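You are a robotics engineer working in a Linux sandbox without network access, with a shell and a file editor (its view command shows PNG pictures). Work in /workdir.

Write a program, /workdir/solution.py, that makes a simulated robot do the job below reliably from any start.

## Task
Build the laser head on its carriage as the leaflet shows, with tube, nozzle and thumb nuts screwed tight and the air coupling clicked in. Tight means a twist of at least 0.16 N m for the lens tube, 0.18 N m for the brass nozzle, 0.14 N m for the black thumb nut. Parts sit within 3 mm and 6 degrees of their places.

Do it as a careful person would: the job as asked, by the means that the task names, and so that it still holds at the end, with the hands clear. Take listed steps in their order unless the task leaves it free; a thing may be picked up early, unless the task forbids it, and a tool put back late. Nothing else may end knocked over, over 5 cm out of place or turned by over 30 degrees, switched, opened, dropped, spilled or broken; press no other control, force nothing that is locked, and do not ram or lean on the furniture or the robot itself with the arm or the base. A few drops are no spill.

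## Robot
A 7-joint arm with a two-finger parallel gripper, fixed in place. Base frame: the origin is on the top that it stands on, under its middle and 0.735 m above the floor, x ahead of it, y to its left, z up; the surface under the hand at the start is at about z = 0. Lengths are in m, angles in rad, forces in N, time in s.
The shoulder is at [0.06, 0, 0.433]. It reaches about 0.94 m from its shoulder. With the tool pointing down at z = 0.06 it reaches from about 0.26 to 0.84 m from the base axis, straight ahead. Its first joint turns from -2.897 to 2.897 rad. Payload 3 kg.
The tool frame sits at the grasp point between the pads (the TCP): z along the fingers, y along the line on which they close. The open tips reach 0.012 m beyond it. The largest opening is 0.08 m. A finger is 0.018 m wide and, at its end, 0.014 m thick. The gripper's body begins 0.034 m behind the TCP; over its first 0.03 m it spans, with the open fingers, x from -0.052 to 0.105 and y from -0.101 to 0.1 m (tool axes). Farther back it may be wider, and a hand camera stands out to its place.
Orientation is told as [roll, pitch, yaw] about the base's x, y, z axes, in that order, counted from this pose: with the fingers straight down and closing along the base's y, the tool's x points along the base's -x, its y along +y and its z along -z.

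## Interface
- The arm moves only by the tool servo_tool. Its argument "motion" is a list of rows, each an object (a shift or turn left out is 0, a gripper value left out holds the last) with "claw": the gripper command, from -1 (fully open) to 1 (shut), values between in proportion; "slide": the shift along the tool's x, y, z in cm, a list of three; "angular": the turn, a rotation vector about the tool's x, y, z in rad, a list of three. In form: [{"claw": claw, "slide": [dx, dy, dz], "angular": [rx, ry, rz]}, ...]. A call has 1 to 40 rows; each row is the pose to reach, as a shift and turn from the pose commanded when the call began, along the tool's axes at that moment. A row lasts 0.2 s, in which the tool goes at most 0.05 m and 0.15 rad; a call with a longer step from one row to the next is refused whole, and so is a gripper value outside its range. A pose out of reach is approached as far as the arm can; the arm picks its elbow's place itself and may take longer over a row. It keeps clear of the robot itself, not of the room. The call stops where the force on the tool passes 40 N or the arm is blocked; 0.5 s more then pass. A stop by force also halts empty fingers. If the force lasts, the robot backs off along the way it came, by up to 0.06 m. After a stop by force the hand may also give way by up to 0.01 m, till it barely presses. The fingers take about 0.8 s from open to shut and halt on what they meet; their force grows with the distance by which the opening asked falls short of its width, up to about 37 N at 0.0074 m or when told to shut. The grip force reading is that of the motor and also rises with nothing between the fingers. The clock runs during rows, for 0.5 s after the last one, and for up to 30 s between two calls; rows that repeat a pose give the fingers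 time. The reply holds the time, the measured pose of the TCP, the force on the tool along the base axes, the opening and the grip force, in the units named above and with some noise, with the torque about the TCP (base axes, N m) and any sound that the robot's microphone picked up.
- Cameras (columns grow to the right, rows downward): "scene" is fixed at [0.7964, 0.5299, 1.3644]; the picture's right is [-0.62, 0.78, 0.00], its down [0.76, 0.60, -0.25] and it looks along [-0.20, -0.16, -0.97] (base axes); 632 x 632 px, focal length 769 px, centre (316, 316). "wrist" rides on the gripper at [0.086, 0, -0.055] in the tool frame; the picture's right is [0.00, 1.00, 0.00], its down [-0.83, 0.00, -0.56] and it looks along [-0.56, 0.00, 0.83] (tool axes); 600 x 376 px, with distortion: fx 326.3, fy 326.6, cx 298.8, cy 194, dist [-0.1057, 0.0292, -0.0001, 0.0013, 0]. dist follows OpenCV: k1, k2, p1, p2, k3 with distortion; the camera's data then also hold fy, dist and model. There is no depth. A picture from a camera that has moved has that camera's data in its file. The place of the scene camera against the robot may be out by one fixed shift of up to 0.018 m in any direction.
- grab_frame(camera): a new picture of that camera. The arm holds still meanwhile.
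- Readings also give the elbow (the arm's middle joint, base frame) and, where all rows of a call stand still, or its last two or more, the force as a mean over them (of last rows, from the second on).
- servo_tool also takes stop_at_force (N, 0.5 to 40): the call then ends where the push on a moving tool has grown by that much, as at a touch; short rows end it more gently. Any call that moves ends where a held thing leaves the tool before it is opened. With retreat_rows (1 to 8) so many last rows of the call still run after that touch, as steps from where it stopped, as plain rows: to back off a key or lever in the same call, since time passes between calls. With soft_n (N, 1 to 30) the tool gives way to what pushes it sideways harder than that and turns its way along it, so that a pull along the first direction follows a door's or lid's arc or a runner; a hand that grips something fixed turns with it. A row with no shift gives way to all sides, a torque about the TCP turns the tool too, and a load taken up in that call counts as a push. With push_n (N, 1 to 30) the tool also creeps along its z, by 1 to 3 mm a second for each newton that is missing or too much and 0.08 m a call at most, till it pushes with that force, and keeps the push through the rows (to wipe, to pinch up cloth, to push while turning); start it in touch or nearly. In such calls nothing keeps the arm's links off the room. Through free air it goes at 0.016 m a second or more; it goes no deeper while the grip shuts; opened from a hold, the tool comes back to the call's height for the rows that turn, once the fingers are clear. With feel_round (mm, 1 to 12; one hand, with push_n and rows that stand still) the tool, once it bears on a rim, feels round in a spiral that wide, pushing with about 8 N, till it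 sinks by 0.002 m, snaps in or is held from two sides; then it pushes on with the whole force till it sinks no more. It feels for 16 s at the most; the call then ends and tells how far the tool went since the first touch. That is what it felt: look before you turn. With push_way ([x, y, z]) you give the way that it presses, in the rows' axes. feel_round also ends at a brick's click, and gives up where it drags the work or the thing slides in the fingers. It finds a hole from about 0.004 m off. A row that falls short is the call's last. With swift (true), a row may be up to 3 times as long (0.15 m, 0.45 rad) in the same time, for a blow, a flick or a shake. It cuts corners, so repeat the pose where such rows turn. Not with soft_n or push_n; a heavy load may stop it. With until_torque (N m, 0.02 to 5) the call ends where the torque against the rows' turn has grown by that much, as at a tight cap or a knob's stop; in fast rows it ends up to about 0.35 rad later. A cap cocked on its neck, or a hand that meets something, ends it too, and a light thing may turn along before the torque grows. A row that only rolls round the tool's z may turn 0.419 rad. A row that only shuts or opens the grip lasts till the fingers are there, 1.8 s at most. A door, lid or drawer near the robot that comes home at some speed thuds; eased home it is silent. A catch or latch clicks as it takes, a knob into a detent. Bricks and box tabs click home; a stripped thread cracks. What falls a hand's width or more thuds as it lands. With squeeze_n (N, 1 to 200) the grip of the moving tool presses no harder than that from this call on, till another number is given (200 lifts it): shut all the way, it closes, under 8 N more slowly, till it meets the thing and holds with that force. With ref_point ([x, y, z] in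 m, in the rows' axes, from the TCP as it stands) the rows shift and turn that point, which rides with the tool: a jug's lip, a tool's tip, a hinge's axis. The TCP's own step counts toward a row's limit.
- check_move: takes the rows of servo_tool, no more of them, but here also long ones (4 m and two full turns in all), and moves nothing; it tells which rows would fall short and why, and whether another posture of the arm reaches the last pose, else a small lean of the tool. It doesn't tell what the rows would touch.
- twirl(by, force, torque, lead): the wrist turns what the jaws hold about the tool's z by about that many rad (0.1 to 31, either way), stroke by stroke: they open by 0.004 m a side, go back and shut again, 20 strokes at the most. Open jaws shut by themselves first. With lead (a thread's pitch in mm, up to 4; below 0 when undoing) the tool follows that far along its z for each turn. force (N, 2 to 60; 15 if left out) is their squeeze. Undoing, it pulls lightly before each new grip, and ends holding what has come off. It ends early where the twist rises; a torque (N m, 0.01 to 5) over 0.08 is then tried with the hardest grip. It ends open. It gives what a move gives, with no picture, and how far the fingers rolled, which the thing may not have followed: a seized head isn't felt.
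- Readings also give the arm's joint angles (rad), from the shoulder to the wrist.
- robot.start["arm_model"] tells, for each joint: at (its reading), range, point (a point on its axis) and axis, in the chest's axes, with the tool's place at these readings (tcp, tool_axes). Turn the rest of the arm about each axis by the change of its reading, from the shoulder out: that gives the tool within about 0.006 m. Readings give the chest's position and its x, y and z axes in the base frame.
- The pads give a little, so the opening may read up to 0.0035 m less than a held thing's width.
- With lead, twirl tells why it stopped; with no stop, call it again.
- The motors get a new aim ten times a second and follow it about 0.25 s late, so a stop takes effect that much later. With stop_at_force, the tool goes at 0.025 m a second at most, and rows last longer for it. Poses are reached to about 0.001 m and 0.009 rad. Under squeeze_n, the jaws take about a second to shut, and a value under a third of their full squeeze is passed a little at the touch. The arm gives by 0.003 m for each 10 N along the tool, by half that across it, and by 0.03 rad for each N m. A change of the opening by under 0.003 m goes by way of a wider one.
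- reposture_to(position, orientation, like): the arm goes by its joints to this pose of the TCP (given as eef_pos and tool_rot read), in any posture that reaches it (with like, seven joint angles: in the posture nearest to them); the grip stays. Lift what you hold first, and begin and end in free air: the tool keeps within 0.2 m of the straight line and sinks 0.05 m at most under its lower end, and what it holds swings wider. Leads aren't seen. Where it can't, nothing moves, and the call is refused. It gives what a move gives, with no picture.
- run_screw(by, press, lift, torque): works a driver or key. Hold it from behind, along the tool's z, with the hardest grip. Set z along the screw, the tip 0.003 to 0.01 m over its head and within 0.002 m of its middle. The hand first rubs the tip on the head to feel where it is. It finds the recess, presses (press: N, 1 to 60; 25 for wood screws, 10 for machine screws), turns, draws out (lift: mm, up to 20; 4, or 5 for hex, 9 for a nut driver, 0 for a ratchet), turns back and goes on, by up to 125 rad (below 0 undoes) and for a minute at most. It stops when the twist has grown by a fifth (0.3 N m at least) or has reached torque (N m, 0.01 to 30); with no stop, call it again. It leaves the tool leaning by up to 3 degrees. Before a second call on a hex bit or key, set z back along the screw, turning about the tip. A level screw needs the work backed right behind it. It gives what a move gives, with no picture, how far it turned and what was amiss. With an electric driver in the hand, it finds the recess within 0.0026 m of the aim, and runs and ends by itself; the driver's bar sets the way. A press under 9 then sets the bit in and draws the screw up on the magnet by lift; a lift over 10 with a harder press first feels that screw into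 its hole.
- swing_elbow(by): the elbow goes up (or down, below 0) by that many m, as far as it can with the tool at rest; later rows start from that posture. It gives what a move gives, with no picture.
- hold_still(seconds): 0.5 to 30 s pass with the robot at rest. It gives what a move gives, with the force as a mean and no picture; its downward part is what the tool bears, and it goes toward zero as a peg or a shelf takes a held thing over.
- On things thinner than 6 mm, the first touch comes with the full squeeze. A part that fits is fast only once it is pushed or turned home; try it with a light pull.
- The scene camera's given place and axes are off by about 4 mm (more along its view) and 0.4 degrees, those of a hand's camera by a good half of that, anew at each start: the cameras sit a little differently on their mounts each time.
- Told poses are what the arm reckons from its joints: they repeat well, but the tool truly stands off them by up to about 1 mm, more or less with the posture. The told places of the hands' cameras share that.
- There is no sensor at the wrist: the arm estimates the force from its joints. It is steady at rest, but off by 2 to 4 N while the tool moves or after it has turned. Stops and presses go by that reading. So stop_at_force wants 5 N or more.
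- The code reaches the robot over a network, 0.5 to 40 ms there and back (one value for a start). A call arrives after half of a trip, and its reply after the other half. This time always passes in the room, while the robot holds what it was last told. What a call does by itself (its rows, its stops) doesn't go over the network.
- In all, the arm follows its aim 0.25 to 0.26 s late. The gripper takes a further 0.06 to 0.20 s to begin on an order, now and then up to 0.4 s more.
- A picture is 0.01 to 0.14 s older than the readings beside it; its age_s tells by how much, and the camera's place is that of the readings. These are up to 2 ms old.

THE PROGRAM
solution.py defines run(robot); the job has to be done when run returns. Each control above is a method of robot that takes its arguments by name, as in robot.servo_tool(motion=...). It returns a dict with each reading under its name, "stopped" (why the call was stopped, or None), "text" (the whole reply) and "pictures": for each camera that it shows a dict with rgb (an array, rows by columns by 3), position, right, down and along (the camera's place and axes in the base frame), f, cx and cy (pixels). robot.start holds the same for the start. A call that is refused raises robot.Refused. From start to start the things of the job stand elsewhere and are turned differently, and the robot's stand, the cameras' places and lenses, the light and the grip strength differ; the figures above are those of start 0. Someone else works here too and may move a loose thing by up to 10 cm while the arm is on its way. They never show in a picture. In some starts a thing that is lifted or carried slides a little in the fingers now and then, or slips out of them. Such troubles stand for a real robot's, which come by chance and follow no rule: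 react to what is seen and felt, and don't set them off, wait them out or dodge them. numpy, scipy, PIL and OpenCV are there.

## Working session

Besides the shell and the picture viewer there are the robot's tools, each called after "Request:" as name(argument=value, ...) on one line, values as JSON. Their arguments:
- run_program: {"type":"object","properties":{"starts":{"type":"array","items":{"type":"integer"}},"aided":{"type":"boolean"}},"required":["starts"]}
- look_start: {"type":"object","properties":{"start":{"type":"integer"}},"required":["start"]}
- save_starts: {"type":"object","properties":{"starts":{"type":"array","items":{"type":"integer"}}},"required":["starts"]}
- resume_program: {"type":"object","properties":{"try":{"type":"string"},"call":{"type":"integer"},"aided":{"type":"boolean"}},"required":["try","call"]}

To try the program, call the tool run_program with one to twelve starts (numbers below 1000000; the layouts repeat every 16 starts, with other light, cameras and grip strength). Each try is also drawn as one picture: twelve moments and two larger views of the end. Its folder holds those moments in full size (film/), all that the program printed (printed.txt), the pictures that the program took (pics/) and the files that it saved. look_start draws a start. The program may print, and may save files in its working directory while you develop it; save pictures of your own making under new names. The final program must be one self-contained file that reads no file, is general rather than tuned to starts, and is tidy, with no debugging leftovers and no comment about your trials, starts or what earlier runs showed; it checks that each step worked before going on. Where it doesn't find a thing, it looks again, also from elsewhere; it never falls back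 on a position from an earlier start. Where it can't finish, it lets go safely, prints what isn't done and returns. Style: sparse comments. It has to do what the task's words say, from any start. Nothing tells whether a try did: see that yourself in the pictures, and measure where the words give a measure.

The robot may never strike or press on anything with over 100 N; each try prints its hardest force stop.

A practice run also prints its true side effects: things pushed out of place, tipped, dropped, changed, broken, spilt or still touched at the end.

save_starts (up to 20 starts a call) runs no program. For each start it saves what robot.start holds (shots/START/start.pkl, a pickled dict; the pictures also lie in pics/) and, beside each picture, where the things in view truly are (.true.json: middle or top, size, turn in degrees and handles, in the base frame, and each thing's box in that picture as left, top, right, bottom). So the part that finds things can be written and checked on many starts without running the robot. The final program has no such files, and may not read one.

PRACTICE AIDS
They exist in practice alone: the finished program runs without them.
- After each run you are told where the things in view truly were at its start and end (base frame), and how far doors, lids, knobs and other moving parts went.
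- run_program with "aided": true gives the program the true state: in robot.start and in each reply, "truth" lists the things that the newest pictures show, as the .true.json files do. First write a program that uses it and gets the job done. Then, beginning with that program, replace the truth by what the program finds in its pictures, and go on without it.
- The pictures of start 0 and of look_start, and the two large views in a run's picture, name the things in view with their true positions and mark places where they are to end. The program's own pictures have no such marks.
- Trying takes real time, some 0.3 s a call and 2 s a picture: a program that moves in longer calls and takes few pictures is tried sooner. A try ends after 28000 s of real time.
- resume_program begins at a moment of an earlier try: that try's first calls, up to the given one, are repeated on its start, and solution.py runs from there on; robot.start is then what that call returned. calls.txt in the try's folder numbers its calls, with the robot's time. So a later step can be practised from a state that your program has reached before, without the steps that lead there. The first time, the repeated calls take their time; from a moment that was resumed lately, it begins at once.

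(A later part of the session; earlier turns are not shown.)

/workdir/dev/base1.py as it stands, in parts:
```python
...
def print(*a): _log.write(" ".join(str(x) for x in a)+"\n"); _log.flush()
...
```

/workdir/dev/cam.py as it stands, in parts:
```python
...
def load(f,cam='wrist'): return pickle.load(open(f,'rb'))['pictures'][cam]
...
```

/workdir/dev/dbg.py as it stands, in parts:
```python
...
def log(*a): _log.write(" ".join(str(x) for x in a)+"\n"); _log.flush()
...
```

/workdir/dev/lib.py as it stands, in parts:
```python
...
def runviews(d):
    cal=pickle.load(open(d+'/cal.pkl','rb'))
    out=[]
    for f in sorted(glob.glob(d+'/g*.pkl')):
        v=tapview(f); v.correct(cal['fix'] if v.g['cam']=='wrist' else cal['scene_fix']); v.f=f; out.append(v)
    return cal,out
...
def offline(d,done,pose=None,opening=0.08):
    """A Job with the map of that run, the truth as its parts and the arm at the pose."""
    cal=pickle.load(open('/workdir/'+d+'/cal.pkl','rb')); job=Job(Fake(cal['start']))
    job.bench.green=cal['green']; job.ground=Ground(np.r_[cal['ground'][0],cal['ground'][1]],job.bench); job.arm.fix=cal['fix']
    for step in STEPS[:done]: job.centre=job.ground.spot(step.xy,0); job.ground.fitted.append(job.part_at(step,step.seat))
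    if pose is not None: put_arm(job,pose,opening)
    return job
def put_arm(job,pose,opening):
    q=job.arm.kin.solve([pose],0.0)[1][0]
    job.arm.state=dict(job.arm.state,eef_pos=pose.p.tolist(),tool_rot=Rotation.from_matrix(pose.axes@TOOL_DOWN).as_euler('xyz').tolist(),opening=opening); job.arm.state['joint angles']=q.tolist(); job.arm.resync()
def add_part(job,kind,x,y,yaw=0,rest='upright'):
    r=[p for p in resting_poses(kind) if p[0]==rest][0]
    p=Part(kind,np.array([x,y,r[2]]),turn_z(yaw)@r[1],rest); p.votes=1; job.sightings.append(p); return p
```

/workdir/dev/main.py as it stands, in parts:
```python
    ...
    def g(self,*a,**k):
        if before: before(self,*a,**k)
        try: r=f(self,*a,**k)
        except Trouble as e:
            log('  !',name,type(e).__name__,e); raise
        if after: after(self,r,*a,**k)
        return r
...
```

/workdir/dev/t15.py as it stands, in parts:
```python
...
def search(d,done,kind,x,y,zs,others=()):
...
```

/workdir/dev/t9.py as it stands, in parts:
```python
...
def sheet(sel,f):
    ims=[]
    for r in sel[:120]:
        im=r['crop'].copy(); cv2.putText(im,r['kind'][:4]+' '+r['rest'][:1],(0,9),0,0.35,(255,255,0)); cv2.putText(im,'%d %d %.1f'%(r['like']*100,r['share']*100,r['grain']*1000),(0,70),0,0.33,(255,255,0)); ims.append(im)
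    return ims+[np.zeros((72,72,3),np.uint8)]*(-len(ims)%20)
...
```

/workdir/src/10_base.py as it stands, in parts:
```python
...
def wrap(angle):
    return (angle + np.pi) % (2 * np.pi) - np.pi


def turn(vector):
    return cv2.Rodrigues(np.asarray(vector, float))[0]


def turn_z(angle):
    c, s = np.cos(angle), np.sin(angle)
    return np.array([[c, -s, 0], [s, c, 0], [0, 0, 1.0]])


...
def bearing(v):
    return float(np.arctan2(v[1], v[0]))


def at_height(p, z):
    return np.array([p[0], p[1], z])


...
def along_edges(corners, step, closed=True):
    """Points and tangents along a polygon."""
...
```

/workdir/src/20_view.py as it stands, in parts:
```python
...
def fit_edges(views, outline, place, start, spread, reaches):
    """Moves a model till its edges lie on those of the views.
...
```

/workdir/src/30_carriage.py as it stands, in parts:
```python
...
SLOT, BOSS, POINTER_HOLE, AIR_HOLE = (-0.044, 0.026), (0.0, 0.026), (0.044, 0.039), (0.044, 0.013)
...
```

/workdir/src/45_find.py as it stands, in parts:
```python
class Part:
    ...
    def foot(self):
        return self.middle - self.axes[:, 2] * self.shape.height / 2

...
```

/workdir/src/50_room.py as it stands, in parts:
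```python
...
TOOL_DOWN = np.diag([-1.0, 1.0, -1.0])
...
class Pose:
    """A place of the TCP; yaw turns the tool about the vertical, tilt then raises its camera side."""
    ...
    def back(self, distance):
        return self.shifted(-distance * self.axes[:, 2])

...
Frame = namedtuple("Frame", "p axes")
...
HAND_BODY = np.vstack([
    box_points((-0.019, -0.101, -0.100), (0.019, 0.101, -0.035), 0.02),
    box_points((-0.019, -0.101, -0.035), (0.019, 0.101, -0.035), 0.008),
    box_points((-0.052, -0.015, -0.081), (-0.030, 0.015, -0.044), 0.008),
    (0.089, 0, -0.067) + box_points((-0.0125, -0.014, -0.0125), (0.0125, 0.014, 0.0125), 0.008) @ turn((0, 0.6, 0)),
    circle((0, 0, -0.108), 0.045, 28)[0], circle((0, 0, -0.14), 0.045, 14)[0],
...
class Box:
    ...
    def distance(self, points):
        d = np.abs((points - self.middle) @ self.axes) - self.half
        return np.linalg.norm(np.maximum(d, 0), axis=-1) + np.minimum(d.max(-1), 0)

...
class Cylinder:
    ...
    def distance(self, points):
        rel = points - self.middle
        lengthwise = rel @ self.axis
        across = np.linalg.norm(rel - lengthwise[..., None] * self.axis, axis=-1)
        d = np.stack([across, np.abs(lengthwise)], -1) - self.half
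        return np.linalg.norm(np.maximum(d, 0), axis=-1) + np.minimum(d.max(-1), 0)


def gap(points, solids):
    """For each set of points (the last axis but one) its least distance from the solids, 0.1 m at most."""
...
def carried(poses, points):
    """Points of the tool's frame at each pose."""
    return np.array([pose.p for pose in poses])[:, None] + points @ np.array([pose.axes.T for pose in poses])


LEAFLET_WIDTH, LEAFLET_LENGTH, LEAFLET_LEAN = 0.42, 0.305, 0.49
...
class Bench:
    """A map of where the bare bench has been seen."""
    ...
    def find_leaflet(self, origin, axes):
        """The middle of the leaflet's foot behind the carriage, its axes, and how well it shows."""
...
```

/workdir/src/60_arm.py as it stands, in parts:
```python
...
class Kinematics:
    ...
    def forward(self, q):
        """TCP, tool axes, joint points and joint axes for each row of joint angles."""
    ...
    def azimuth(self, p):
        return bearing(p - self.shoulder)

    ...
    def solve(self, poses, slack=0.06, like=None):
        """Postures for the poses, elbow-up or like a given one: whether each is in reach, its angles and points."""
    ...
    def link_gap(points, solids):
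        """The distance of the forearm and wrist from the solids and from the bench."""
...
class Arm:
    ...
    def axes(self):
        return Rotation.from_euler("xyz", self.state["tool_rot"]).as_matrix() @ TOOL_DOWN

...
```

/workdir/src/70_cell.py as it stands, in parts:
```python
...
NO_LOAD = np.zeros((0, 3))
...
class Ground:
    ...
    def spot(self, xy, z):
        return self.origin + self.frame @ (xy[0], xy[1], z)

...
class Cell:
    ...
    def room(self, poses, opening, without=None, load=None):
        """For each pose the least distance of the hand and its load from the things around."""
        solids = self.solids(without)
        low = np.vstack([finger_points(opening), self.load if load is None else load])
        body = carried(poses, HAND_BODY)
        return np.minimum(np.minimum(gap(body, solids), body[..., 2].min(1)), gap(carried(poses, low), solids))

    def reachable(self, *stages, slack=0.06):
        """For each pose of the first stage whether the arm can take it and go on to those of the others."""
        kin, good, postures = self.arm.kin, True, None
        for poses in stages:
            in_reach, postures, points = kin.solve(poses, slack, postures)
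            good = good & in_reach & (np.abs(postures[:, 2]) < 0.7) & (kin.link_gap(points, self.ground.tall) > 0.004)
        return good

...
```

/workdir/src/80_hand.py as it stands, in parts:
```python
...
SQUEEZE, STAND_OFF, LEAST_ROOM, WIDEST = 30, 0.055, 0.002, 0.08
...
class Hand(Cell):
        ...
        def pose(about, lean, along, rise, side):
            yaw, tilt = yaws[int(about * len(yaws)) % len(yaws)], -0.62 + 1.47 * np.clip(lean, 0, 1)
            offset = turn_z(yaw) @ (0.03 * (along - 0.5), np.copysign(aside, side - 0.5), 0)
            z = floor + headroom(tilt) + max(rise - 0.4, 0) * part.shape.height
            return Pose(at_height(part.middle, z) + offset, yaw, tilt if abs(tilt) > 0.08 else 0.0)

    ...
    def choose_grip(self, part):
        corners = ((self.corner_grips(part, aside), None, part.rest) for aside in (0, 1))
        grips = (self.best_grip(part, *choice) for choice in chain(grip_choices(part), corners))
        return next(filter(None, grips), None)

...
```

```bash
cd /workdir; awk '/  #106 /,/  #122 /' runs/024_start12/log.txt | cut -c1-190; cd dev; cat > t28.py <<'E'
from lib import *
for d in ('runs/024_start57','runs/024_start41'):
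  job=offline(d,7); g=job.ground; put_arm(job,Pose(g.spot(AIR_HOLE,0.1),1.1),0.02)
  print('sheet',g.sheet.middle,np.degrees(bearing(g.sheet.axes[:,0])))
  for x,y in ((0.4558,0.2398),(0.4544,0.2403),(0.458,0.238),(0.46,0.236)):
    job.sightings=[]; p=add_part(job,'pointer',x,y); t=time.time(); gr=job.choose_grip(p)
    print(x,y,((p.middle-g.origin)@g.frame).round(4),gr and (gr.pose.p.round(4),round(np.degrees(gr.pose.yaw-g.yaw))%360,gr.pose.tilt,gr.opening),round(time.time()-t,1))
    best=[]
    for tilt in (0,0.2,-0.2,0.35,-0.35):
      for z in (0.032,0.038):
        poses=[Pose(at_height(p.middle,z),g.yaw+a,tilt) for a in np.radians(np.arange(0,360,4))]
        r=job.room(poses,0.018,p,NO_LOAD); r2=job.room([q.back(STAND_OFF) for q in poses],0.05,p,NO_LOAD); re=job.reachable([q.back(STAND_OFF) for q in poses],poses); m=np.minimum(r,r2); k=np.argmax(m); k2=np.argmax(m-~re)
        best.append('%.2f/%d: %.1f@%d(%.1f)'%(tilt,z*1000,m[k2]*1000,4*k2,m[k]*1000))
    print('   ',*best)
E
python3 t28.py
```

```text
  #106 picture wrist right wheel
  saw tube(-0.143 0.638 t0.76 v0.21) wheel(0.163 0.053 t1.25 v1.39) tube/inverted(0.002 0.563 t0.50 v-0.05) wheel(-0.107 0.158 t0.51 v-0.04) nut(-0.170 0.598 t0.63 v0.08) wheel(0.089 0.009 t
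  #107 servo 4  215.0 [0.1947, 0.0661, 0.0503] [0.002, -0.618, 2.824] F [0.1, -0.2, 0.5] o 0.0799 0.1 q [0.6, 0.1, 2.9, 0.9, 0.4, -3.5] 
  #108 servo 10 {'stop_at_force': 8} 217.5 [0.1717, 0.0736, 0.0171] [0.003, -0.616, 2.826] F [0.4, 0.5, -0.1] o 0.0799 0.0 q [0.8, 0.3, 2.8, 0.9, 0.1, -3.5] 
  #109 servo 1 {'squeeze_n': 30} 218.9 [0.1722, 0.0735, 0.0172] [-0.005, -0.619, 2.832] F [0.8, 0.3, -1.2] o 0.0281 22.0 q [0.8, 0.3, 2.8, 0.9, 0.2, -3.5] 
TOOK wheel [0.1632 0.0531 0.0057] [ 4.7347  0.     10.5744] open 0.0281 [('wheel', [0.17, 0.074, 0.006], 0, 87.0), ('wheel', [0.518, 0.22, 0.05], 0, 56.0)]
PUT wheel -0.62 upright
  #110 servo 5  222.6 [0.2055, 0.0629, 0.0673] [-0.005, -0.621, 2.833] F [-0.4, 1.1, -2.7] o 0.0281 21.7 q [0.5, 0.2, 2.9, 0.7, 0.4, -3.3] 
  #111 repos 0  223.8 [0.2631, 0.1247, 0.117] [-0.002, -0.394, 2.67] F [-0.1, -0.4, -1.6] o 0.0281 22.2 q [0.2, 0.1, 2.9, 1.0, 0.4, -3.1] 
  #112 repos 0  225.4 [0.1984, 0.0835, 0.1132] [-0.001, -0.598, -2.958] F [0.4, 1.1, -1.4] o 0.0281 21.5 q [0.2, -0.0, 3.0, 0.3, 0.5, -3.2] 
  #113 repos 0  226.7 [0.2864, 0.2026, 0.1257] [0.0, -0.562, -3.007] F [0.1, -0.8, -1.0] o 0.0281 21.6 q [0.3, 0.1, 2.6, 0.4, 0.7, -3.0] 
  #114 repos 0  227.7 [0.2919, 0.2099, 0.1086] [0.004, -0.635, -2.622] F [-0.5, -0.2, -0.4] o 0.0281 21.8 q [0.4, 0.0, 2.5, 0.1, 0.8, -3.1] 
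  #115 repos 0  228.7 [0.2983, 0.2753, 0.1269] [0.007, -0.621, -2.41] F [-0.5, -0.4, -1.7] o 0.0281 21.7 q [0.4, 0.1, 2.4, 0.0, 0.9, -3.1] 
  #116 servo 6  230.4 [0.2986, 0.2752, 0.0326] [-0.002, -0.618, -2.407] F [-0.2, -1.1, -0.7] o 0.0281 22.4 q [0.7, 0.0, 2.3, 0.0, 0.8, -3.1] 
  #117 servo 10 {'stop_at_force': 5.0} 233.2 [0.2988, 0.2757, 0.0191] [-0.002, -0.618, -2.407] F [0.6, 0.8, 0.4] o 0.0281 22.0 q [0.8, 0.1, 2.2, 0.0, 0.8, -3.1] ["stopped in row 10: the forc
  #118 servo 1  234.1 [0.2988, 0.2757, 0.019] [-0.002, -0.618, -2.407] F [0.7, 0.6, -0.3] o 0.0421 0.1 q [0.8, 0.1, 2.2, 0.0, 0.8, -3.1] 
  #119 servo 4  235.4 [0.3221, 0.2971, 0.0638] [-0.002, -0.618, -2.407] F [-0.4, 0.8, -1.0] o 0.0421 0.0 q [0.7, 0.1, 2.2, 0.0, 0.9, -3.1] 
  grip wheel [0.2971 0.2742 0.0137] upright tw 179 tilt 0.00 open 0.042 then 0.00 upright
  #120 servo 4  237.9 [0.3224, 0.2967, 0.1] [-0.002, -0.618, -2.409] F [0.3, 1.9, -1.9] o 0.0421 0.0 q [0.6, 0.1, 2.2, 0.0, 0.9, -3.1] 
  #121 repos 0  240.0 [0.2967, 0.2749, 0.0691] [-0.004, 0.0, -2.3] F [0.3, 0.9, -0.1] o 0.0421 0.2 q [0.5, -0.0, 2.7, -0.1, -0.1, -3.0] 
  #122 picture wrist right wheel
sheet [0.5682 0.081  0.1066] -134.97983459287295
0.4558 0.2398 [-0.0108  0.0878  0.017 ] (array([0.4558, 0.2398, 0.032 ]), 267, 0.0, np.float64(0.024)) 0.3
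    0.00/32: 12.0@88(12.0) 0.00/38: 18.0@88(18.0) 0.20/32: 13.0@88(13.0) 0.20/38: 17.8@92(17.8) -0.20/32: 9.0@92(9.0) -0.20/38: 12.1@92(12.1) 0.35/32: 13.2@92(13.2) 0.35/38: 16.4@88(16.4) -0.35/32: 5.1@312(5.1) -0.35/38: 5.7@308(5.7)
0.4544 0.2403 [-0.0102  0.0864  0.017 ] (array([0.4544, 0.2403, 0.032 ]), 267, 0.0, np.float64(0.024)) 0.3
    0.00/32: 12.0@88(12.0) 0.00/38: 18.0@88(18.0) 0.20/32: 12.9@88(12.9) 0.20/38: 16.4@92(16.4) -0.20/32: 8.3@244(8.3) -0.20/38: 11.2@92(11.2) 0.35/32: 12.7@92(12.7) 0.35/38: 15.1@88(15.1) -0.35/32: 4.4@232(4.4) -0.35/38: 5.3@92(5.3)
0.458 0.238 [-0.0111  0.0906  0.017 ] (array([0.458, 0.238, 0.032]), 267, 0.0, np.float64(0.024)) 0.2
    0.00/32: 12.1@88(12.1) 0.00/38: 18.0@88(18.0) 0.20/32: 13.8@88(13.8) 0.20/38: 19.5@88(19.5) -0.20/32: 8.9@304(8.9) -0.20/38: 12.3@92(12.3) 0.35/32: 14.2@92(14.2) 0.35/38: 19.2@88(19.2) -0.35/32: 6.6@316(6.6) -0.35/38: 7.9@312(7.9)
0.46 0.236 [-0.0111  0.0934  0.017 ] (array([0.46 , 0.236, 0.032]), 267, 0.0, np.float64(0.024)) 0.3
    0.00/32: 12.7@88(12.7) 0.00/38: 18.5@88(18.5) 0.20/32: 14.2@92(14.2) 0.20/38: 20.1@88(20.1) -0.20/32: 8.6@308(8.6) -0.20/38: 12.5@308(12.5) 0.35/32: 15.1@92(15.1) 0.35/38: 20.7@92(20.7) -0.35/32: 7.1@316(7.1) -0.35/38: 10.2@316(10.2)
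sheet [0.5604 0.0735 0.1066] -135.04257389876796
0.4558 0.2398 [-0.0134  0.088   0.017 ] (array([0.4558, 0.2398, 0.032 ]), 267, 0.0, np.float64(0.024)) 0.3
    0.00/32: 12.0@88(12.0) 0.00/38: 18.0@88(18.0) 0.20/32: 13.0@88(13.0) 0.20/38: 18.0@92(18.0) -0.20/32: 8.7@300(8.7) -0.20/38: 10.8@92(10.8) 0.35/32: 13.3@88(13.3) 0.35/38: 16.6@88(16.6) -0.35/32: 5.2@312(5.2) -0.35/38: 5.9@232(5.9)
0.4544 0.2403 [-0.0128  0.0866  0.017 ] (array([0.4544, 0.2403, 0.032 ]), 267, 0.0, np.float64(0.024)) 0.3
    0.00/32: 12.0@88(12.0) 0.00/38: 18.0@88(18.0) 0.20/32: 12.9@92(12.9) 0.20/38: 16.6@92(16.6) -0.20/32: 8.4@296(8.4) -0.20/38: 10.3@92(10.3) 0.35/32: 12.7@88(12.7) 0.35/38: 15.2@88(15.2) -0.35/32: 4.5@308(4.5) -0.35/38: 4.5@232(4.5)
0.458 0.238 [-0.0137  0.0908  0.017 ] (array([0.458, 0.238, 0.032]), 267, 0.0, np.float64(0.024)) 0.3
    0.00/32: 12.1@88(12.1) 0.00/38: 18.1@92(18.1) 0.20/32: 13.8@88(13.8) 0.20/38: 19.5@88(19.5) -0.20/32: 9.9@304(9.9) -0.20/38: 12.2@92(12.2) 0.35/32: 14.2@88(14.2) 0.35/38: 19.4@88(19.4) -0.35/32: 7.5@316(7.5) -0.35/38: 8.0@312(8.0)
0.46 0.236 [-0.0137  0.0936  0.017 ] (array([0.46 , 0.236, 0.032]), 255, 0.0, np.float64(0.024)) 0.2
    0.00/32: 12.8@92(12.8) 0.00/38: 18.5@92(18.5) 0.20/32: 14.2@92(14.2) 0.20/38: 20.1@88(20.1) -0.20/32: 8.8@308(8.8) -0.20/38: 12.6@308(12.6) 0.35/32: 15.2@88(15.2) 0.35/38: 20.8@88(20.8) -0.35/32: 7.9@316(7.9) -0.35/38: 10.3@316(10.3)
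```

```bash
cd /workdir/dev; cat > t29.py <<'E'
from lib import *
import re
def gaps(d,a,b):
    job=offline(d,0); kin=job.arm.kin; prev=None
    for l in open('/workdir/'+d+'/log.txt'):
        m=re.match(r'  #(\d+) (\w+) .*? \[(.*?)\] \[(.*?)\] F .* q \[(.*?)\]',l)
        if not m or not a<=int(m.group(1))<=b: continue
        p,r,q=(np.array([float(x) for x in m.group(k).split(',')]) for k in (3,4,5))
        f=Frame(p,Rotation.from_euler('xyz',r).as_matrix()@TOOL_DOWN)
        ok,Q,pts=kin.solve([f],0,[np.r_[kin.azimuth(p),q]]); Q=Q[0]
        path=np.linspace(Q if prev is None else prev,Q,15); prev=Q
        tcp,ax,pts,_=kin.forward(path); S=[job.ground.sheet]
        w,fl=pts[:,4],pts[:,6]
        yield int(m.group(1)),m.group(2),1000*kin.link_gap(pts+(0,0,0),S).min(),1000*(S[0].distance(w).min()-0.085),1000*(S[0].distance(fl).min()-0.06),1000*gap(carried(list(map(Frame,tcp,ax)),HAND_BODY),S).min()
if __name__=='__main__':
    for r in gaps('runs/024_start12',103,121): print('%d %s link %.0f wrist %.0f flange %.0f hand %.0f'%r)
    for d in ('024_start12','023_start28','024_start41','024_start57'):
        R=sorted(gaps('runs/'+d,0,999),key=lambda r:min(r[2],r[5]))[:5]; print(d,' | '.join('%d %s %.0f %.0f %.0f %.0f'%r for r in R))
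E
python3 t29.py
```

```text
103 servo link 100 wrist 240 flange 255 hand 100
104 repos link 33 wrist 89 flange 33 hand 11
105 servo link 24 wrist 85 flange 24 hand 12
107 servo link 22 wrist 85 flange 22 hand 12
108 servo link 17 wrist 81 flange 17 hand 3
109 servo link 19 wrist 82 flange 19 hand 4
110 servo link 18 wrist 79 flange 18 hand 4
111 repos link 26 wrist 79 flange 26 hand 6
112 repos link 91 wrist 133 flange 91 hand 31
113 repos link 91 wrist 133 flange 91 hand 31
114 repos link 100 wrist 230 flange 207 hand 100
115 repos link 100 wrist 257 flange 224 hand 100
116 servo link 54 wrist 286 flange 254 hand 100
117 servo link 41 wrist 276 flange 250 hand 100
118 servo link 41 wrist 276 flange 250 hand 100
119 servo link 41 wrist 276 flange 250 hand 100
120 servo link 85 wrist 318 flange 289 hand 100
121 repos link 100 wrist 202 flange 240 hand 100
024_start12 108 servo 17 81 17 3 | 109 servo 19 82 19 4 | 110 servo 18 79 18 4 | 111 repos 26 79 26 6 | 290 servo 54 60 54 9
023_start28 99 servo 19 82 19 4 | 100 servo 23 83 23 4 | 101 servo 19 81 19 5 | 102 repos 27 84 27 7 | 95 repos 29 88 29 8
024_start41 76 servo 4 4 29 13 | 77 servo 4 4 29 13 | 78 servo 4 4 28 12 | 42 repos 56 150 56 5 | 43 repos 21 84 21 6
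024_start57 37 repos 66 90 66 9 | 45 servo 13 13 37 21 | 46 servo 13 13 37 21 | 47 servo 13 13 33 17 | 221 repos 65 124 65 14
```

```bash
cd /workdir; sed -n '/^def fit_edges/,/^def [a-eg-z]/p' src/20_view.py; python3 - <<'E'
import pickle
g=pickle.load(open('runs/024_start12/g0003.pkl','rb'))
print([t for t in g['truth'] if t['name']=='leaflet'])
E
```

```text
def fit_edges(views, outline, place, start, spread, reaches):
    """Moves a model till its edges lie on those of the views.

    outline(x, view) gives visible edge points and tangents in the model's frame, place(x, view) that frame.
    Returns the parameters and, for each view, the share of the edges that were found.
    """
    start, spread = np.asarray(start, float), np.asarray(spread, float)
    x, shares = start.copy(), [0.0] * len(views)
    for reach in reaches:
        matches = []
        for k, view in enumerate(views):
            origin, axes = place(x, view)
            points, tangents = outline(x, view)
            seen = view.shows(view.project(origin + points @ axes.T))
            if seen.sum() >= 6:
                found = match_edges(view, origin + points[seen] @ axes.T, tangents[seen] @ axes.T, reach)
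                matches.append((k, points[seen]) + found)
        if not matches:
            break

        def misses(y):
            out = []
            for k, points, target, normal, _ in matches:
                origin, axes = place(y, views[k])
                out.append(((views[k].project(origin + points @ axes.T) - target) * normal).sum(1))
            return out

        miss = np.concatenate(misses(x))
        slope = np.stack([np.concatenate(misses(x + d)) - miss for d in np.diag(spread) * 1e-3], 1) * 1e3
        clarity = np.concatenate([m[4] for m in matches])
        step = np.zeros(len(x))
        for scale in (0.6, 0.4, 0.3, 0.3):
            weight = clarity / (1 + ((miss + slope @ step) / max(0.45, scale * reach)) ** 2) ** 2
            normal_matrix = slope.T @ (slope * weight[:, None]) + np.eye(len(x))
            step = -np.linalg.solve(normal_matrix, slope.T @ (weight * miss) + (x - start) / spread)
        x = x + step * spread
        for match, left in zip(matches, misses(x)):
            shares[match[0]] = float(np.mean(match[4] * (np.abs(left) < 0.9)))
    for view in views:
        place(x, view)
    return x, shares


def level_map(view, image, low, shape, step, z):
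[{'name': 'leaflet', 'centre': [0.477, -0.091, 0.133], 'size': [0.42, 0.193, 0.265], 'yaw': 174.0, 'tilt': 0, 'foot_top_z': [0.0, 0.265]}]
```

```bash
cd /workdir/dev; cat > t30.py <<'E'
from lib import *
from multiprocessing import Pool
def refine(views,foot,frame):
    half=LEAFLET_WIDTH/2
    edges=along_edges([(-half,0,0.25),(-half,0,0),(half,0,0),(half,0,0.25)],0.008,False)
    def place(x,view): return np.r_[x[:2],0],turn_z(x[2])@turn((-x[3],0,0))
    return fit_edges(views,lambda x,v:edges,place,np.r_[foot[:2],bearing(frame[:,0]),LEAFLET_LEAN],(0.006,0.006,0.03,0.02),(10,6,4,3,2))
def one(d):
    cv2.setNumThreads(1)
    cal,views=runviews(d); views=[v for v in views if v.g['tag']=='' and v.g['cam']=='wrist']
    T=[t for v in views for t in (v.g['truth'] or []) if t['name']=='leaflet']
    if not T: return d+' no truth'
    b=Bench(); b.green=cal['green']; foot,frame,score=b.find_leaflet(cal['origin'],cal['frame'])
    c=np.array(T[0]['centre']); F=turn_z(np.radians(T[0]['yaw'])); t=time.time()
    x,sh=refine(views,foot,frame)
    return '%s old %s %.1f | new %s %.1f lean %.3f %s %.1fs'%(d[-11:],((foot-c)@F*1000)[:2].round(),np.degrees(wrap(bearing(frame[:,0])-bearing(F[:,0]))),((np.r_[x[:2],0]-c)@F*1000)[:2].round(),np.degrees(wrap(x[2]-bearing(F[:,0]))),x[3],np.round(sh,1),time.time()-t)
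dirs=[d for d in sorted(glob.glob('/workdir/runs/02*')+glob.glob('/workdir/runs/01[56]*')) if os.path.exists(d+'/cal.pkl')]
with Pool(2) as P:
    for s in P.imap(one,dirs): print(s[:150])
E
python3 t30.py
```

```text
/015_start0 old [  1. -91.] 0.9 | new [ -2. -91.] -0.5 lean 0.480 [0.2 0.9 0.  0.9 0.  0.9 0.9] 0.0s
015_start10 old [  0. -94.] -0.2 | new [  2. -94.] -0.7 lean 0.503 [0.6 0.3 0.  1.  0.  0.  0.2 0.5 0.7 0. ] 0.0s
015_start12 old [  6. -95.] 0.1 | new [  9. -91.] -0.2 lean 0.448 [0.5 0.  0.  1.  0.  0.  0.  0.3 0.3 0.7 0.4] 0.0s
/015_start2 old [  3. -95.] -0.1 | new [ -1. -93.] -0.2 lean 0.497 [0.8 0.9 0.  0.9 0.  0.6 0.3 0. ] 0.0s
016_start12 old [  5. -95.] 0.2 | new [  8. -91.] -0.3 lean 0.445 [0.6 0.  0.  1.  0.  0.  1.  0.5 0.  0.6 0.3] 0.0s
016_start17 old [  2. -94.] 1.1 | new [ -0. -93.] 0.5 lean 0.493 [0.  1.  0.1 0.  0.  0.3] 0.0s
016_start19 old [ -9. -91.] 1.4 | new [ -6. -92.] -0.1 lean 0.512 [0.3 0.  1.  0.4 0.  0.  0.7 0.1 0. ] 0.0s
/016_start2 old [  3. -95.] -0.0 | new [ -1. -93.] 0.1 lean 0.494 [0.9 0.9 0.  0.7 0.  0.1 0.4 0. ] 0.0s
016_start20 old [ -5. -96.] -0.9 | new [  1. -90.] 0.0 lean 0.507 [1.  0.  0.  0.6 0.  0.  0.2 1.  0.  0.4 0.  0.  0. ] 0.0s
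016_start23 old [  0. -93.] -0.1 | new [  2. -94.] -0.5 lean 0.506 [0.9 0.4 0.  0.5 0.  0.5 0.9] 0.0s
016_start24 old [ -9. -93.] 0.0 | new [-11. -93.] -0.1 lean 0.459 [0.8 0.6 1.  0.8 0.  0.  0.7 0. ] 0.0s
016_start25 old [ -5. -94.] 0.0 | new [ -1. -93.] 0.2 lean 0.475 [0.6 0.8 0.  1.  0.  0.4 0.4] 0.0s
016_start27 old [-10. -96.] -2.0 | new [-11. -93.] -1.3 lean 0.498 [0.5 0.8 0.  0.4 0.  0.7 0.8 0.  0.  0. ] 0.0s
016_start29 old [  3. -91.] 1.3 | new [ -4. -93.] 0.6 lean 0.490 [0.7 0.6 0.  0.9 0.  0.  1.  0. ] 0.0s
016_start30 old [ -3. -94.] -0.0 | new [ -0. -92.] 0.0 lean 0.478 [0.8 0.8 0.  0.1 0.  0.6 0.5 1. ] 0.0s
016_start31 old [-12. -96.] 1.0 | new [ -7. -92.] -0.1 lean 0.489 [0.9 0.  0.  0.9 0. ] 0.0s
021_start12 old [  6. -94.] 0.1 | new [  9. -92.] 0.9 lean 0.479 [0.5 0.  0.  0.4 0.  0.  1.  0.7 0.  0.8 0.4] 0.0s
021_start19 old [ -8. -95.] -1.1 | new [ -8. -91.] -1.8 lean 0.484 [0.4 0.  0.3 0.5 0.  0.  0.7 0. ] 0.0s
/021_start2 old [  3. -95.] -0.1 | new [ -1. -93.] -0.4 lean 0.513 [0.8 0.3 0.  1.  0.  0.6 0.4 0.  0.6] 0.0s
021_start21 old [  2. -99.] 0.9 | new [  5. -97.] 0.7 lean 0.475 [0.  0.5 0.4 0.  0.7 0.  0.4] 0.0s
021_start22 old [ -4. -97.] -1.0 | new [ -6. -96.] 0.2 lean 0.482 [0.7 0.2 1.  1.  0.  0.2 0.  0.5 0.  0.9] 0.0s
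021_start25 old [ -5. -98.] -0.0 | new [ -2. -93.] 0.1 lean 0.466 [0.7 0.8 0.  1.  0.  0.3 0.3] 0.0s
021_start27 old [-10. -96.] -2.0 | new [-11. -93.] -1.2 lean 0.486 [0.5 0.8 0.  0.4 0.  0.5 0.7 0.  0.  0. ] 0.0s
021_start31 old [-12. -95.] 1.1 | new [ -7. -92.] 0.0 lean 0.490 [0.9 0.  0.  0.9 0. ] 0.0s
022_start12 old [  6. -95.] 0.1 | new [  1. -91.] -0.3 lean 0.464 [0.7 0.  0.  1.  0.  0.  1.  0.5 0.  0.5] 0.0s
022_start31 old [-12. -95.] 1.1 | new [ -7. -92.] 0.0 lean 0.489 [0.9 0.  0.  0.9 0. ] 0.0s
022_start37 old [ -6. -93.] 0.9 | new [ -8. -89.] -0.1 lean 0.490 [0. 1. 1. 0. 0.] 0.0s
022_start41 old [  4. -97.] 0.1 | new [  1. -94.] -1.0 lean 0.512 [0.3 0.2 0.  0.3 0.  0.  0.7] 0.0s
023_start28 old [ -3. -96.] -0.1 | new [  0. -92.] -0.6 lean 0.495 [1.  0.  0.  1.  0.  0.  0.9] 0.0s
023_start57 old [  1. -97.] 0.0 | new [ -0. -94.] 0.0 lean 0.508 [0.5 0.  0.  0.  0.  0.5 0.5 0.  0.  0.1 0.9 0.2 0.8] 0.0s
024_start12 old [  6. -94.] 0.0 | new [  1. -90.] -0.3 lean 0.469 [1.  0.  0.  1.  0.  0.  0.4 0.  0.3 0.4] 0.0s
024_start41 old [  4. -97.] -0.0 | new [  2. -96.] -0.4 lean 0.513 [0.2 0.1 0.  0.7 0.  0.  0.8 0.  0.  0.9 0.6 0.4 0. ] 0.0s
024_start57 old [ -7. -97.] 0.0 | new [ -9. -93.] -0.8 lean 0.490 [0.5 0.3 0.  0.4 0.  0.7 0.7 0.  0.  0.8] 0.0s
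```

```bash
cd /workdir; cat src/40_parts.py src/45_find.py
```

```text
# ---------------------------------------------------------------- the parts

RED, BLUE, BRASS, WHITE, BLACK, STEEL, NAVY, SHEEN = range(1, 9)


class Shape:
    """A part's body, standing on its foot; sizes are given in mm."""
    radius = height = 0.0
    symmetric = False

    def material(self, points):
        raise NotImplementedError

    def trace(self, starts, ways, first, last):
        """The first material on each ray, or 0."""
        found = self.material(starts[..., None, :] + np.arange(first, last, 0.7 * MM)[:, None] * ways[..., None, :])
        return np.take_along_axis(found, (found > 0).argmax(-1)[..., None], -1)[..., 0]

    def visible(self, points, tangents, eye):
        free = self.trace(points, unit(eye - points), 1.6 * MM, np.hypot(2 * self.radius, self.height)) == 0
        return points[free], tangents[free]


class Turned(Shape):
    """Bands (z0, z1, r0, r1, material) round an axis, later ones over earlier ones, and the edges (z, r) that show."""
    CELL = 0.25

    def __init__(self, bands, edges, symmetric=False):
        self.radius = max(max(band[2:4]) for band in bands) * MM
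        self.height = max(band[1] for band in bands) * MM
        self.bands = [band for band in bands if band[4] and band[1] - band[0] > 2]
        self.edges, self.symmetric = edges, symmetric
        z, r = np.mgrid[-0.5:self.height / MM / self.CELL + 1, 0.5:self.radius / MM / self.CELL + 1] * self.CELL
        self.table = np.zeros(z.shape, np.uint8)
        for z0, z1, r0, r1, material in bands:
            self.table[(z > z0) & (z < z1) & (r < r0 + (r1 - r0) * (z - z0) / (z1 - z0))] = material

    def material(self, points):
        rows = np.clip(points[..., 2] / (self.CELL * MM) + 1, 0, len(self.table) - 1).astype(int)
        columns = np.minimum(np.hypot(points[..., 0], points[..., 1]) / (self.CELL * MM), self.table.shape[1] - 1)
        return self.table[rows, columns.astype(int)]

    def outline(self, eye):
        pieces = [circle((0, 0, z * MM), r * MM, int(12 + 3 * r)) for z, r in self.edges]
        for z0, z1, r0, r1, material in self.bands:
            cosine = (r0 + (r1 - r0) * (eye[2] / MM - z0) / (z1 - z0)) * MM / max(np.hypot(*eye[:2]), 1e-6)
            if abs(cosine) < 0.97:
                for side in (-1, 1):
                    out = heading(bearing(eye) + side * np.arccos(cosine))
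                    pieces.append(along_edges([(r0 * out + z0 * UP) * MM, (r1 * out + z1 * UP) * MM], 0.002, False))
        return self.visible(*(np.vstack(z) for z in zip(*pieces)), eye)


class Slide(Shape):
    """The mirror slide; its arrow points along x."""
    radius, height = 16 * MM, 36 * MM
    CORNERS = np.array([[6, -15, 0], [6, 15, 0], [0, 15, 0], [-6, 9, 0], [-6, -15, 0]]) * MM
    ARROW = np.array([[4.7, -2, 36], [-3.3, 4, 36], [-3.3, -8, 36]]) * MM

    def material(self, points):
        x, y, z = np.moveaxis(points / MM, -1, 0)
        inside = (np.abs(x) < 6) & (np.abs(y) < 15) & (y - x < 15) & (z > 0) & (z < 36)
        arrow = (z > 35) & (x > -3.3) & (np.abs(y + 2) < 0.75 * (4.7 - x))
        mirror = (x > 5) & (np.hypot(y, z - 12) < 8)
        return inside * np.where(arrow, WHITE, np.where(mirror, BRASS, NAVY))

    def outline(self, eye):
        top = self.CORNERS + self.height * UP
        pieces = [along_edges(corners, 0.002) for corners in (self.CORNERS, top, self.ARROW)]
        pieces += [along_edges(ends, 0.003, False) for ends in zip(self.CORNERS, top)]
        return self.visible(*(np.vstack(z) for z in zip(*pieces)), eye)


SHAPES = {
    "spacer": Turned([(0, 10, 8, 8, STEEL), (0.8, 9.2, 5, 5, BLACK), (0, 10, 4.4, 4.4, 0)],
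                     [(0.6, 7.95), (9.8, 7.9), (0.4, 4.4), (9.6, 4.4)], True),
    "wheel": Turned([(0, 3.2, 12.5, 15, WHITE), (3.2, 8.3, 15, 15, WHITE), (8.3, 11.5, 15, 12.5, WHITE),
                     (0, 11.5, 7.7, 7.7, STEEL), (0.8, 10.7, 5, 5, BLACK), (0, 11.5, 4.4, 4.4, 0)],
                    [(3.2, 14.9), (8.3, 14.9), (0, 7.7), (11.5, 7.7), (0.2, 4.8), (11.3, 4.8)], True),
    "nut": Turned([(0, 4, 7, 7, BLACK), (3.8, 13, 12, 12, BLACK), (12, 13, 11.5, 11.5, SHEEN), (0, 1, 6.5, 6.5, SHEEN),
                   (3.8, 4.8, 11.5, 11.5, SHEEN), (0, 13, 3.7, 3.7, 0)], [(3.8, 11.8), (13, 11.85), (0, 6.9)]),
    "pointer": Turned([(0, 34, 6, 6, BRASS), (33, 34, 4, 4, RED)], [(0.9, 5.9), (33.9, 6), (34, 4)]),
    "coupling": Turned([(0, 10.5, 4, 4, STEEL), (10.5, 21, 7.5, 7.5, STEEL), (21, 29, 7, 7, BLUE), (26, 29, 3, 3, 0)],
                       [(0.8, 3.9), (10.8, 7.4), (21, 7.2), (28.8, 6.9), (29, 3)]),
    "slide": Slide(),
    "tube": Turned([(0, 8, 14.6, 14.6, BLACK), (8, 28, 15, 15, BLACK), (28, 36, 13.8, 13.8, STEEL),
                    (27, 35.2, 11.5, 11.5, BLACK), (0, 36, 8.5, 8.5, 0), (24, 36, 10.5, 10.5, 0)],
                   [(0.3, 14.8), (34.8, 13.7), (36, 10.3)]),
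    "lens": Turned([(0, 5.3, 10, 10, BRASS), (5.3, 15, 8.1, 8.1, BRASS), (12, 15, 7, 7, 0)],
                   [(0, 10), (5.3, 10), (14.6, 8)]),
    "ring": Turned([(0, 8.5, 12.4, 12.4, RED), (0, 8.5, 9, 9, 0)],
                   [(0.4, 12.35), (8.3, 12.35), (0.4, 9.1), (8.1, 9.1)], True),
    "nozzle": Turned([(0, 15, 17.5, 17.5, BRASS), (15, 41, 17, 2.8, BRASS), (0, 14, 14, 14, 0)],
                     [(0, 17.5), (15, 17.6), (40.8, 2.9)]),
}


class Part:
    """A part at some place; `axes` are those of its shape, `middle` lies half way up it.

    Of a sighting, `likeness` and `share` tell how well colours and edges agree, `ends` how clearly its two ends
    were told apart, `grain` the size of a pixel, and `votes` how well all views back it.
    """

    def __init__(self, kind, middle, axes, rest="upright"):
        self.kind, self.shape, self.middle, self.axes, self.rest = kind, SHAPES[kind], middle, axes, rest
        self.likeness = self.share = self.votes = self.ends = 0.0
        self.grain = 1.0

    @property
    def foot(self):
        return self.middle - self.axes[:, 2] * self.shape.height / 2

    def moved(self, middle, axes, rest=None):
        part = Part(self.kind, middle, axes, rest or self.rest)
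        part.ends = self.ends
        return part

    def solid(self):
        if self.kind == "slide":
            return Box(self.foot, self.axes, (-0.006, -0.015, 0), (0.006, 0.015, self.shape.height))
        return Cylinder(self.foot, self.shape.radius, self.shape.height, self.axes[:, 2])

    def fit(self, views, freedoms, reaches, hidden=None):
        """Moves the part onto its edges; each freedom is a likely shift and turn about its middle."""
        middle, axes, freedoms = self.middle, self.axes, np.array(freedoms, float)

        def place(x, view):
            change = x @ freedoms
            self.middle, self.axes = middle + change[:3], turn(change[3:]) @ axes
            return self.foot, self.axes

        def outline(x, view):
            foot, frame = place(x, view)
            points, tangents = self.shape.outline((view.eye - foot) @ frame)
            shown = ~hidden(foot + points @ frame.T, view.eye) if hidden else slice(None)
            return points[shown], tangents[shown]

        _, shares = fit_edges(views, outline, place, np.zeros(len(freedoms)), np.ones(len(freedoms)), reaches)
        self.share = float(np.mean([share * min(1, self.shown(view, hidden) / 0.8)
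                                    for share, view in zip(shares, views)]))
        return self

    def outline(self, eye, scale=1.0):
        points = self.foot + self.shape.outline((eye - self.foot) @ self.axes)[0] @ self.axes.T
        return self.middle + scale * (points - self.middle)

    def shown(self, view, hidden=None):
        """How much of its outline the view can show."""
        points = self.outline(view.eye)
        return float(np.mean(view.shows(view.project(points)) & (~hidden(points, view.eye) if hidden else True)))

    @property
    def trust(self):
        return self.share + 0.5 * self.likeness - 100 * self.grain

    def follow(self, earlier):
        """Takes over what an earlier sighting of the same thing knew."""
        self.votes = earlier.votes = min(earlier.votes + max(self.votes, 0), 1.5)
        if self.axes[:, 2] @ earlier.axes[:, 2] < 0 and self.ends < earlier.ends + 0.01:
            self.axes = turn_z(np.pi) @ self.axes
        self.ends = max(self.ends, earlier.ends)

    def settle(self, views, reaches, hidden=None):
        """Fits the part as it rests on a level surface."""
        freedoms = [(0.004, 0, 0, 0, 0, 0), (0, 0.004, 0, 0, 0, 0)]
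        if self.kind == "slide" or self.rest == "lying":
            freedoms.append((0, 0, 0, 0, 0, 0.2))
        if self.kind != "slide" and self.rest == "lying":
            freedoms.append((0, 0, 0, *0.03 * unit(np.cross(UP, self.axes[:, 2]))))
        return self.fit(views, freedoms, reaches, hidden)


def resting_poses(kind):
    """The ways in which a part can rest: a name, its axes, the height of its middle, and the yaws that differ."""
    shape, quarter = SHAPES[kind], np.pi / 2
    around = np.radians(np.arange(0, 360, 20))
    standing = around if kind == "slide" else [0.0]
    poses = [("upright", np.eye(3), shape.height / 2, standing)]
    if not shape.symmetric:
        poses.append(("inverted", turn((0, np.pi, 0)), shape.height / 2, standing))
    if kind == "slide":
        poses += [("lying", turn((0, s * quarter, 0)), 0.006, around) for s in (-1, 1)]
        poses += [("lying", turn((s * quarter, 0, 0)), 0.015, around) for s in (-1, 1)]
    else:
        poses.append(("lying", turn((0, quarter, 0)), shape.radius, around[:9] if shape.symmetric else around))
    return poses


# How much a pixel's look speaks for a material, against its being background.
#                     green shade  red  blue  brass white grey  dark  teal
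SPEAKS_FOR = np.array([[0.5, 0.3, -0.5, -0.5, -0.5, -0.3, -0.2, -0.6, 0.1],
                       [-2.0, -2.0, 2.0, -2.0, -0.7, -1.0, -1.5, -1.0, -2.0],
                       [-2.0, -1.2, -2.0, 2.0, -2.0, -0.8, -0.8, -0.5, 0.2],
                       [-2.0, -1.0, -0.3, -2.0, 2.0, -0.5, -0.8, -0.8, -2.0],
                       [-2.0, -2.0, -2.0, -2.0, -1.5, 1.6, 0.6, -2.0, -2.0],
                       [-2.0, -0.6, -2.0, -1.5, -1.2, -1.0, 0.2, 1.8, -1.0],
                       [-0.5, 0.3, -2.0, -1.5, -1.2, 0.8, 1.0, 0.3, -0.5],
                       [-2.0, -1.0, -2.0, 2.0, -2.0, -0.8, -0.6, 0.4, 0.4],
                       [-2.0, -1.0, -2.0, -1.5, -1.2, -0.3, 1.2, 1.6, -1.0]], np.float32)
CUES = [((2,), ("ring", "pointer")), ((3,), ("slide", "coupling")), ((4,), ("pointer", "lens", "nozzle", "slide")),
        ((5,), ("wheel", "spacer")), ((6, 7), ("nut", "tube", "spacer", "coupling", "wheel"))]


def ramp(value, low, high):
    return np.clip((value - low) / (high - low), 0, 1)


def looks(view):
    """Sorts the pixels, softly, into the looks of SPEAKS_FOR."""
    red, blue, light = np.moveaxis(tints(view.light) - bench_tint(view), -1, 0)
    bench = ((np.hypot(red, blue) < 0.3) & (view.clear > 0)).astype(np.float32)
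    light = light - cv2.blur(light * bench, (91, 91)) / (cv2.blur(bench, (91, 91)) + 0.01)
    tests = {2: ramp(red + np.minimum(blue, 0), 0.9, 1.5), 3: ramp(blue, 0.75, 1.15) * ramp(blue - red, 0.3, 0.7),
             4: ramp(red - 2 * blue, 0.7, 1.5) * ramp(-blue, 0.05, 0.35), 8: ramp(blue - red, 0.6, 1.0),
             7: ramp(-light, 1.5, 2.5)}
    neutral = ramp(red + 0.5 * blue, 0.25, 0.55)
    tests.update({5: neutral * ramp(light, -0.1, 0.5), 6: neutral, 1: ramp(-light, 0.3, 0.9), 0: 1.0})
    layers, left = np.zeros(red.shape + (9,), np.float32), view.clear.astype(np.float32)
    for index, test in tests.items():
        layers[..., index] = left * test
        left = left - layers[..., index]
    return layers


def sight_axes(slope):
    """Right, up and toward the eye, for an eye that lies along x at this elevation."""
    return np.array([[0, 1, 0], [-np.sin(slope), 0, np.cos(slope)], [np.cos(slope), 0, np.sin(slope)]])


@lru_cache(maxsize=30000)
def template(kind, pose, yaw, slope, distance, cell):
    """Masks of the part's materials, and of its surroundings, as the eye sees them."""
    shape, sight = SHAPES[kind], sight_axes(slope)
    axes, size = turn_z(yaw) @ resting_poses(kind)[pose][1], np.hypot(shape.radius, shape.height / 2)
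    count = int((1.1 * size + 0.003) / cell) + 1
    steps = np.arange(-count, count + 1) * cell
    plane = steps[None, :, None] * sight[0] + steps[:, None, None] * sight[1]
    ways = unit(plane - distance * sight[2]) @ axes
    labels = shape.trace(plane @ axes + shape.height / 2 * UP, ways, -size, size)
    around = ndimage.binary_dilation(labels > 0, np.ones((3, 3)), max(1, round(0.003 / cell))) & (labels == 0)
    masks = [(0, around)] + [(m, labels == m) for m in np.unique(labels) if m]
    return [(m, mask.astype(np.float32)) for m, mask in masks]


def cue_spots(view, layers):
    """Places where some material stands out, with the kinds of part that have it."""
    def grid(low, high, step):
        x, y = np.meshgrid(np.arange(low[0], high[0], step), np.arange(low[1], high[1], step))
        points = np.stack([x, y, np.full_like(x, 0.012)], -1)
        pixels = view.project(points)
        return points, pixels, view.shows(pixels) & (view.pixel_size(points) < 0.0021)

    points, _, known = grid((-0.3, -1.0), (1.1, 1.0), 0.02)
    if not known.any():
        return
    points, pixels, known = grid(points[known].min(0) - 0.03, points[known].max(0) + 0.03, 0.002)
    for indices, kinds in CUES:
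        level = sample(cv2.GaussianBlur(layers[..., indices].sum(-1), (0, 0), 0.8), pixels) * known
        stands_out = np.maximum(*(cv2.GaussianBlur(level, (0, 0), s) - cv2.GaussianBlur(level, (0, 0), 3 * s)
                                  for s in (1.6, 4.0)))
        peaks = (stands_out > 0.13) & (stands_out >= cv2.dilate(stands_out, np.ones((9, 9)))) & known
        for point in points[peaks][np.argsort(-stands_out[peaks])]:
            yield point, kinds


def match_kind(view, support, spot, kind, ground, fallen):
    """This kind of part round the spot: for each way of resting the best match, with its weight of evidence."""
    shape, to_eye = SHAPES[kind], view.eye - spot
    azimuth, distance = bearing(to_eye), np.linalg.norm(to_eye)
    slope = round(np.arcsin(to_eye[2] / distance) / 0.08) * 0.08
    sight = sight_axes(slope) @ turn_z(azimuth).T
    size = np.hypot(shape.radius, shape.height / 2)
    cell = round(max(size / 13, 0.7 * view.pixel_size(spot)) / 0.0002) * 0.0002
    steps = np.arange(-int((2 * size + 0.005) / cell), int((2 * size + 0.005) / cell) + 1) * cell
    plane = spot + steps[None, :, None] * sight[0] + steps[:, None, None] * sight[1]
    pixels = view.project(plane)
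    shown = view.shows(pixels, 0) & ~ground.hidden(plane + 0.012 * sight[2], view.eye)
    windows = [sample(layer, pixels) * shown.astype(np.float32) for layer in support]
    best, tried = {}, []
    for pose, (rest, axes, height, yaws) in enumerate(resting_poses(kind)):
        for yaw in yaws if fallen or rest != "lying" else ():
            masks = template(kind, pose, yaw, slope, 1.3 ** round(np.log(distance) / np.log(1.3)), cell)
            score = sum(cv2.matchTemplate(windows[m], mask, cv2.TM_CCORR) for m, mask in masks)
            _, top, _, (u, v) = cv2.minMaxLoc(score)
            tried.append((top * cell ** 2, turn_z(azimuth + yaw) @ axes[:, 2]))
            if top * cell ** 2 > best.get(rest, (0,))[0]:
                half = len(masks[0][1]) // 2
                middle = ground.land(view.eye, plane[v + half, u + half] - view.eye, height)
                part = Part(kind, middle, turn_z(azimuth + yaw) @ axes, rest)
                part.likeness = top / sum(mask.sum() * SPEAKS_FOR[m].max() for m, mask in masks)
                best[rest] = (top * cell ** 2, part)
    for weight, part in best.values():
        part.ends = 1 - max((other for other, axis in tried if axis @ part.axes[:, 2] < -0.5), default=0) / weight
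    return [match for match in best.values() if match[0] > 0.75 * max(other[0] for other in best.values())]


def find_parts(view, ground, fallen=False, expected=()):
    """The parts that the view shows, each with how well its colours and edges agree."""
    layers = looks(view)
    support = [np.ascontiguousarray(layer) for layer in np.moveaxis(layers @ SPEAKS_FOR.T, -1, 0)]
    spots = [(part.middle, [part.kind]) for part in expected if view.shows(view.project(part.middle))]
    spots += [(ground.land(view.eye, spot - view.eye, 0.012), kinds) for spot, kinds in cue_spots(view, layers)]
    matches, tried = [], []
    for spot, kinds in spots:
        if not ground.may_hold(spot, fallen) or ground.hidden(spot + 0.004 * UP, view.eye):
            continue
        for kind in kinds:
            if any(other == kind and apart(spot, place) < 0.6 * SHAPES[kind].radius for other, place in tried):
                continue
            tried.append((kind, spot))
            for weight, part in match_kind(view, support, spot, kind, ground, fallen):
                if part.likeness > 0.2 and ground.may_hold(part.middle, fallen):
                    part.grain = view.pixel_size(part.middle)
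                    if part.settle([view], (4, 3, 2, 2) if part.grain < MM else (2, 2), ground.hidden).trust > 0.5:
                        matches.append((weight * part.share * (1.0 if part.rest == "upright" else 0.88), part))
    parts = []
    for _, part in sorted(matches, key=lambda match: -match[0]):
        if not any(overlap(part, other, view.eye) for other in parts):
            parts.append(part)
            if part.kind == "pointer" and part.rest != "lying" and part.grain < MM:
                read_dot(part, view, layers)
    return parts


def read_dot(pointer, view, layers):
    """Tells by the red dot which way up a standing pointer is."""
    pixels = view.project(circle(pointer.middle + pointer.shape.height / 2 * UP, 0.0015, 8)[0])
    if view.shows(pixels).all():
        red = np.median(sample(layers[..., 2].copy(), pixels[None])) > 0.4
        pointer.rest, pointer.axes = resting_poses("pointer")[0 if red else 1][:2]


def overlap(part, other, eye):
    """Whether the part, seen from the eye, is only a piece of the other."""
    line = part.middle + np.outer(np.arange(-0.04, 0.04, 0.002), unit(part.middle - eye))
    return other.solid().distance(line).min() < 0.001 or collide(part, other)


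def collide(part, other):
    return other.solid().distance(part.middle) < 0.6 * min(part.shape.radius, part.shape.height / 2)
```

```bash
cd /workdir; python3 - <<'E'
import glob,re
n=0
for f in sorted(glob.glob('runs/02[0-9]*/log.txt')+glob.glob('runs/01[2-9]*/log.txt')):
    L=open(f).read().split('\n'); n+=1; t0=None
    for i,l in enumerate(L):
        if l.startswith('TOOK'): t0=i
        if 'check_fingers Dropped' in l:
            calls=[x for x in L[t0:i] if x.startswith('  #')]
            k=[j for j,x in enumerate(calls) if re.search(r' o 0\.00[0-3]?\d? | o 0\.0 |left the tool',x)]
            x=calls[k[0]] if k else calls[-1]; m=re.search(r'(servo|repos|twirl) .*?(\[[^\]]*\])',x)
            nxt=[y for y in L[i:] if y.startswith('TOOK '+L[t0].split()[1])][:1]
            print(f[5:-8],L[t0].split()[1],'call',(k[0] if k else -1)+1,m and m.groups(),'from',L[t0].split('[')[1][:14],'->',nxt and nxt[0].split('[')[1][:22])
print(n)
E
```

```text
015_start12 spacer call 1 ('servo', '[0.5619, 0.2904, 0.0634]') from 0.5621 0.2904  -> 0.5636 0.2919 0.005 ] 
015_start2 pointer call 1 ('servo', '[0.064, 0.3456, 0.0822]') from 0.064  0.3455  -> 0.0787 0.3371 0.006 ] 
016_start30 tube call 1 ('servo', '[0.7701, 0.105, 0.133]') from 0.77   0.1049  -> 0.7697 0.1062 0.018 ] 
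021_start31 wheel call 1 ('servo', '[0.3827, 0.3771, 0.0787]') from 0.3824 0.3772  -> 0.3944 0.4211 0.0058] 
023_start57 spacer call 1 ('servo', '[0.1951, 0.3142, 0.0642]') from 0.1947 0.3146  ->  0.3465 -0.0604  0.005
024_start12 slide call 1 ('servo', '[0.6764, 0.2733, 0.0845]') from 0.6761 0.2733  -> 0.6758 0.3214 0.006 ] 
024_start41 spacer call 2 ('repos', '[0.1932, 0.314, 0.0814]') from 0.1994 0.0996  ->  0.3435 -0.0616  0.005
44
```

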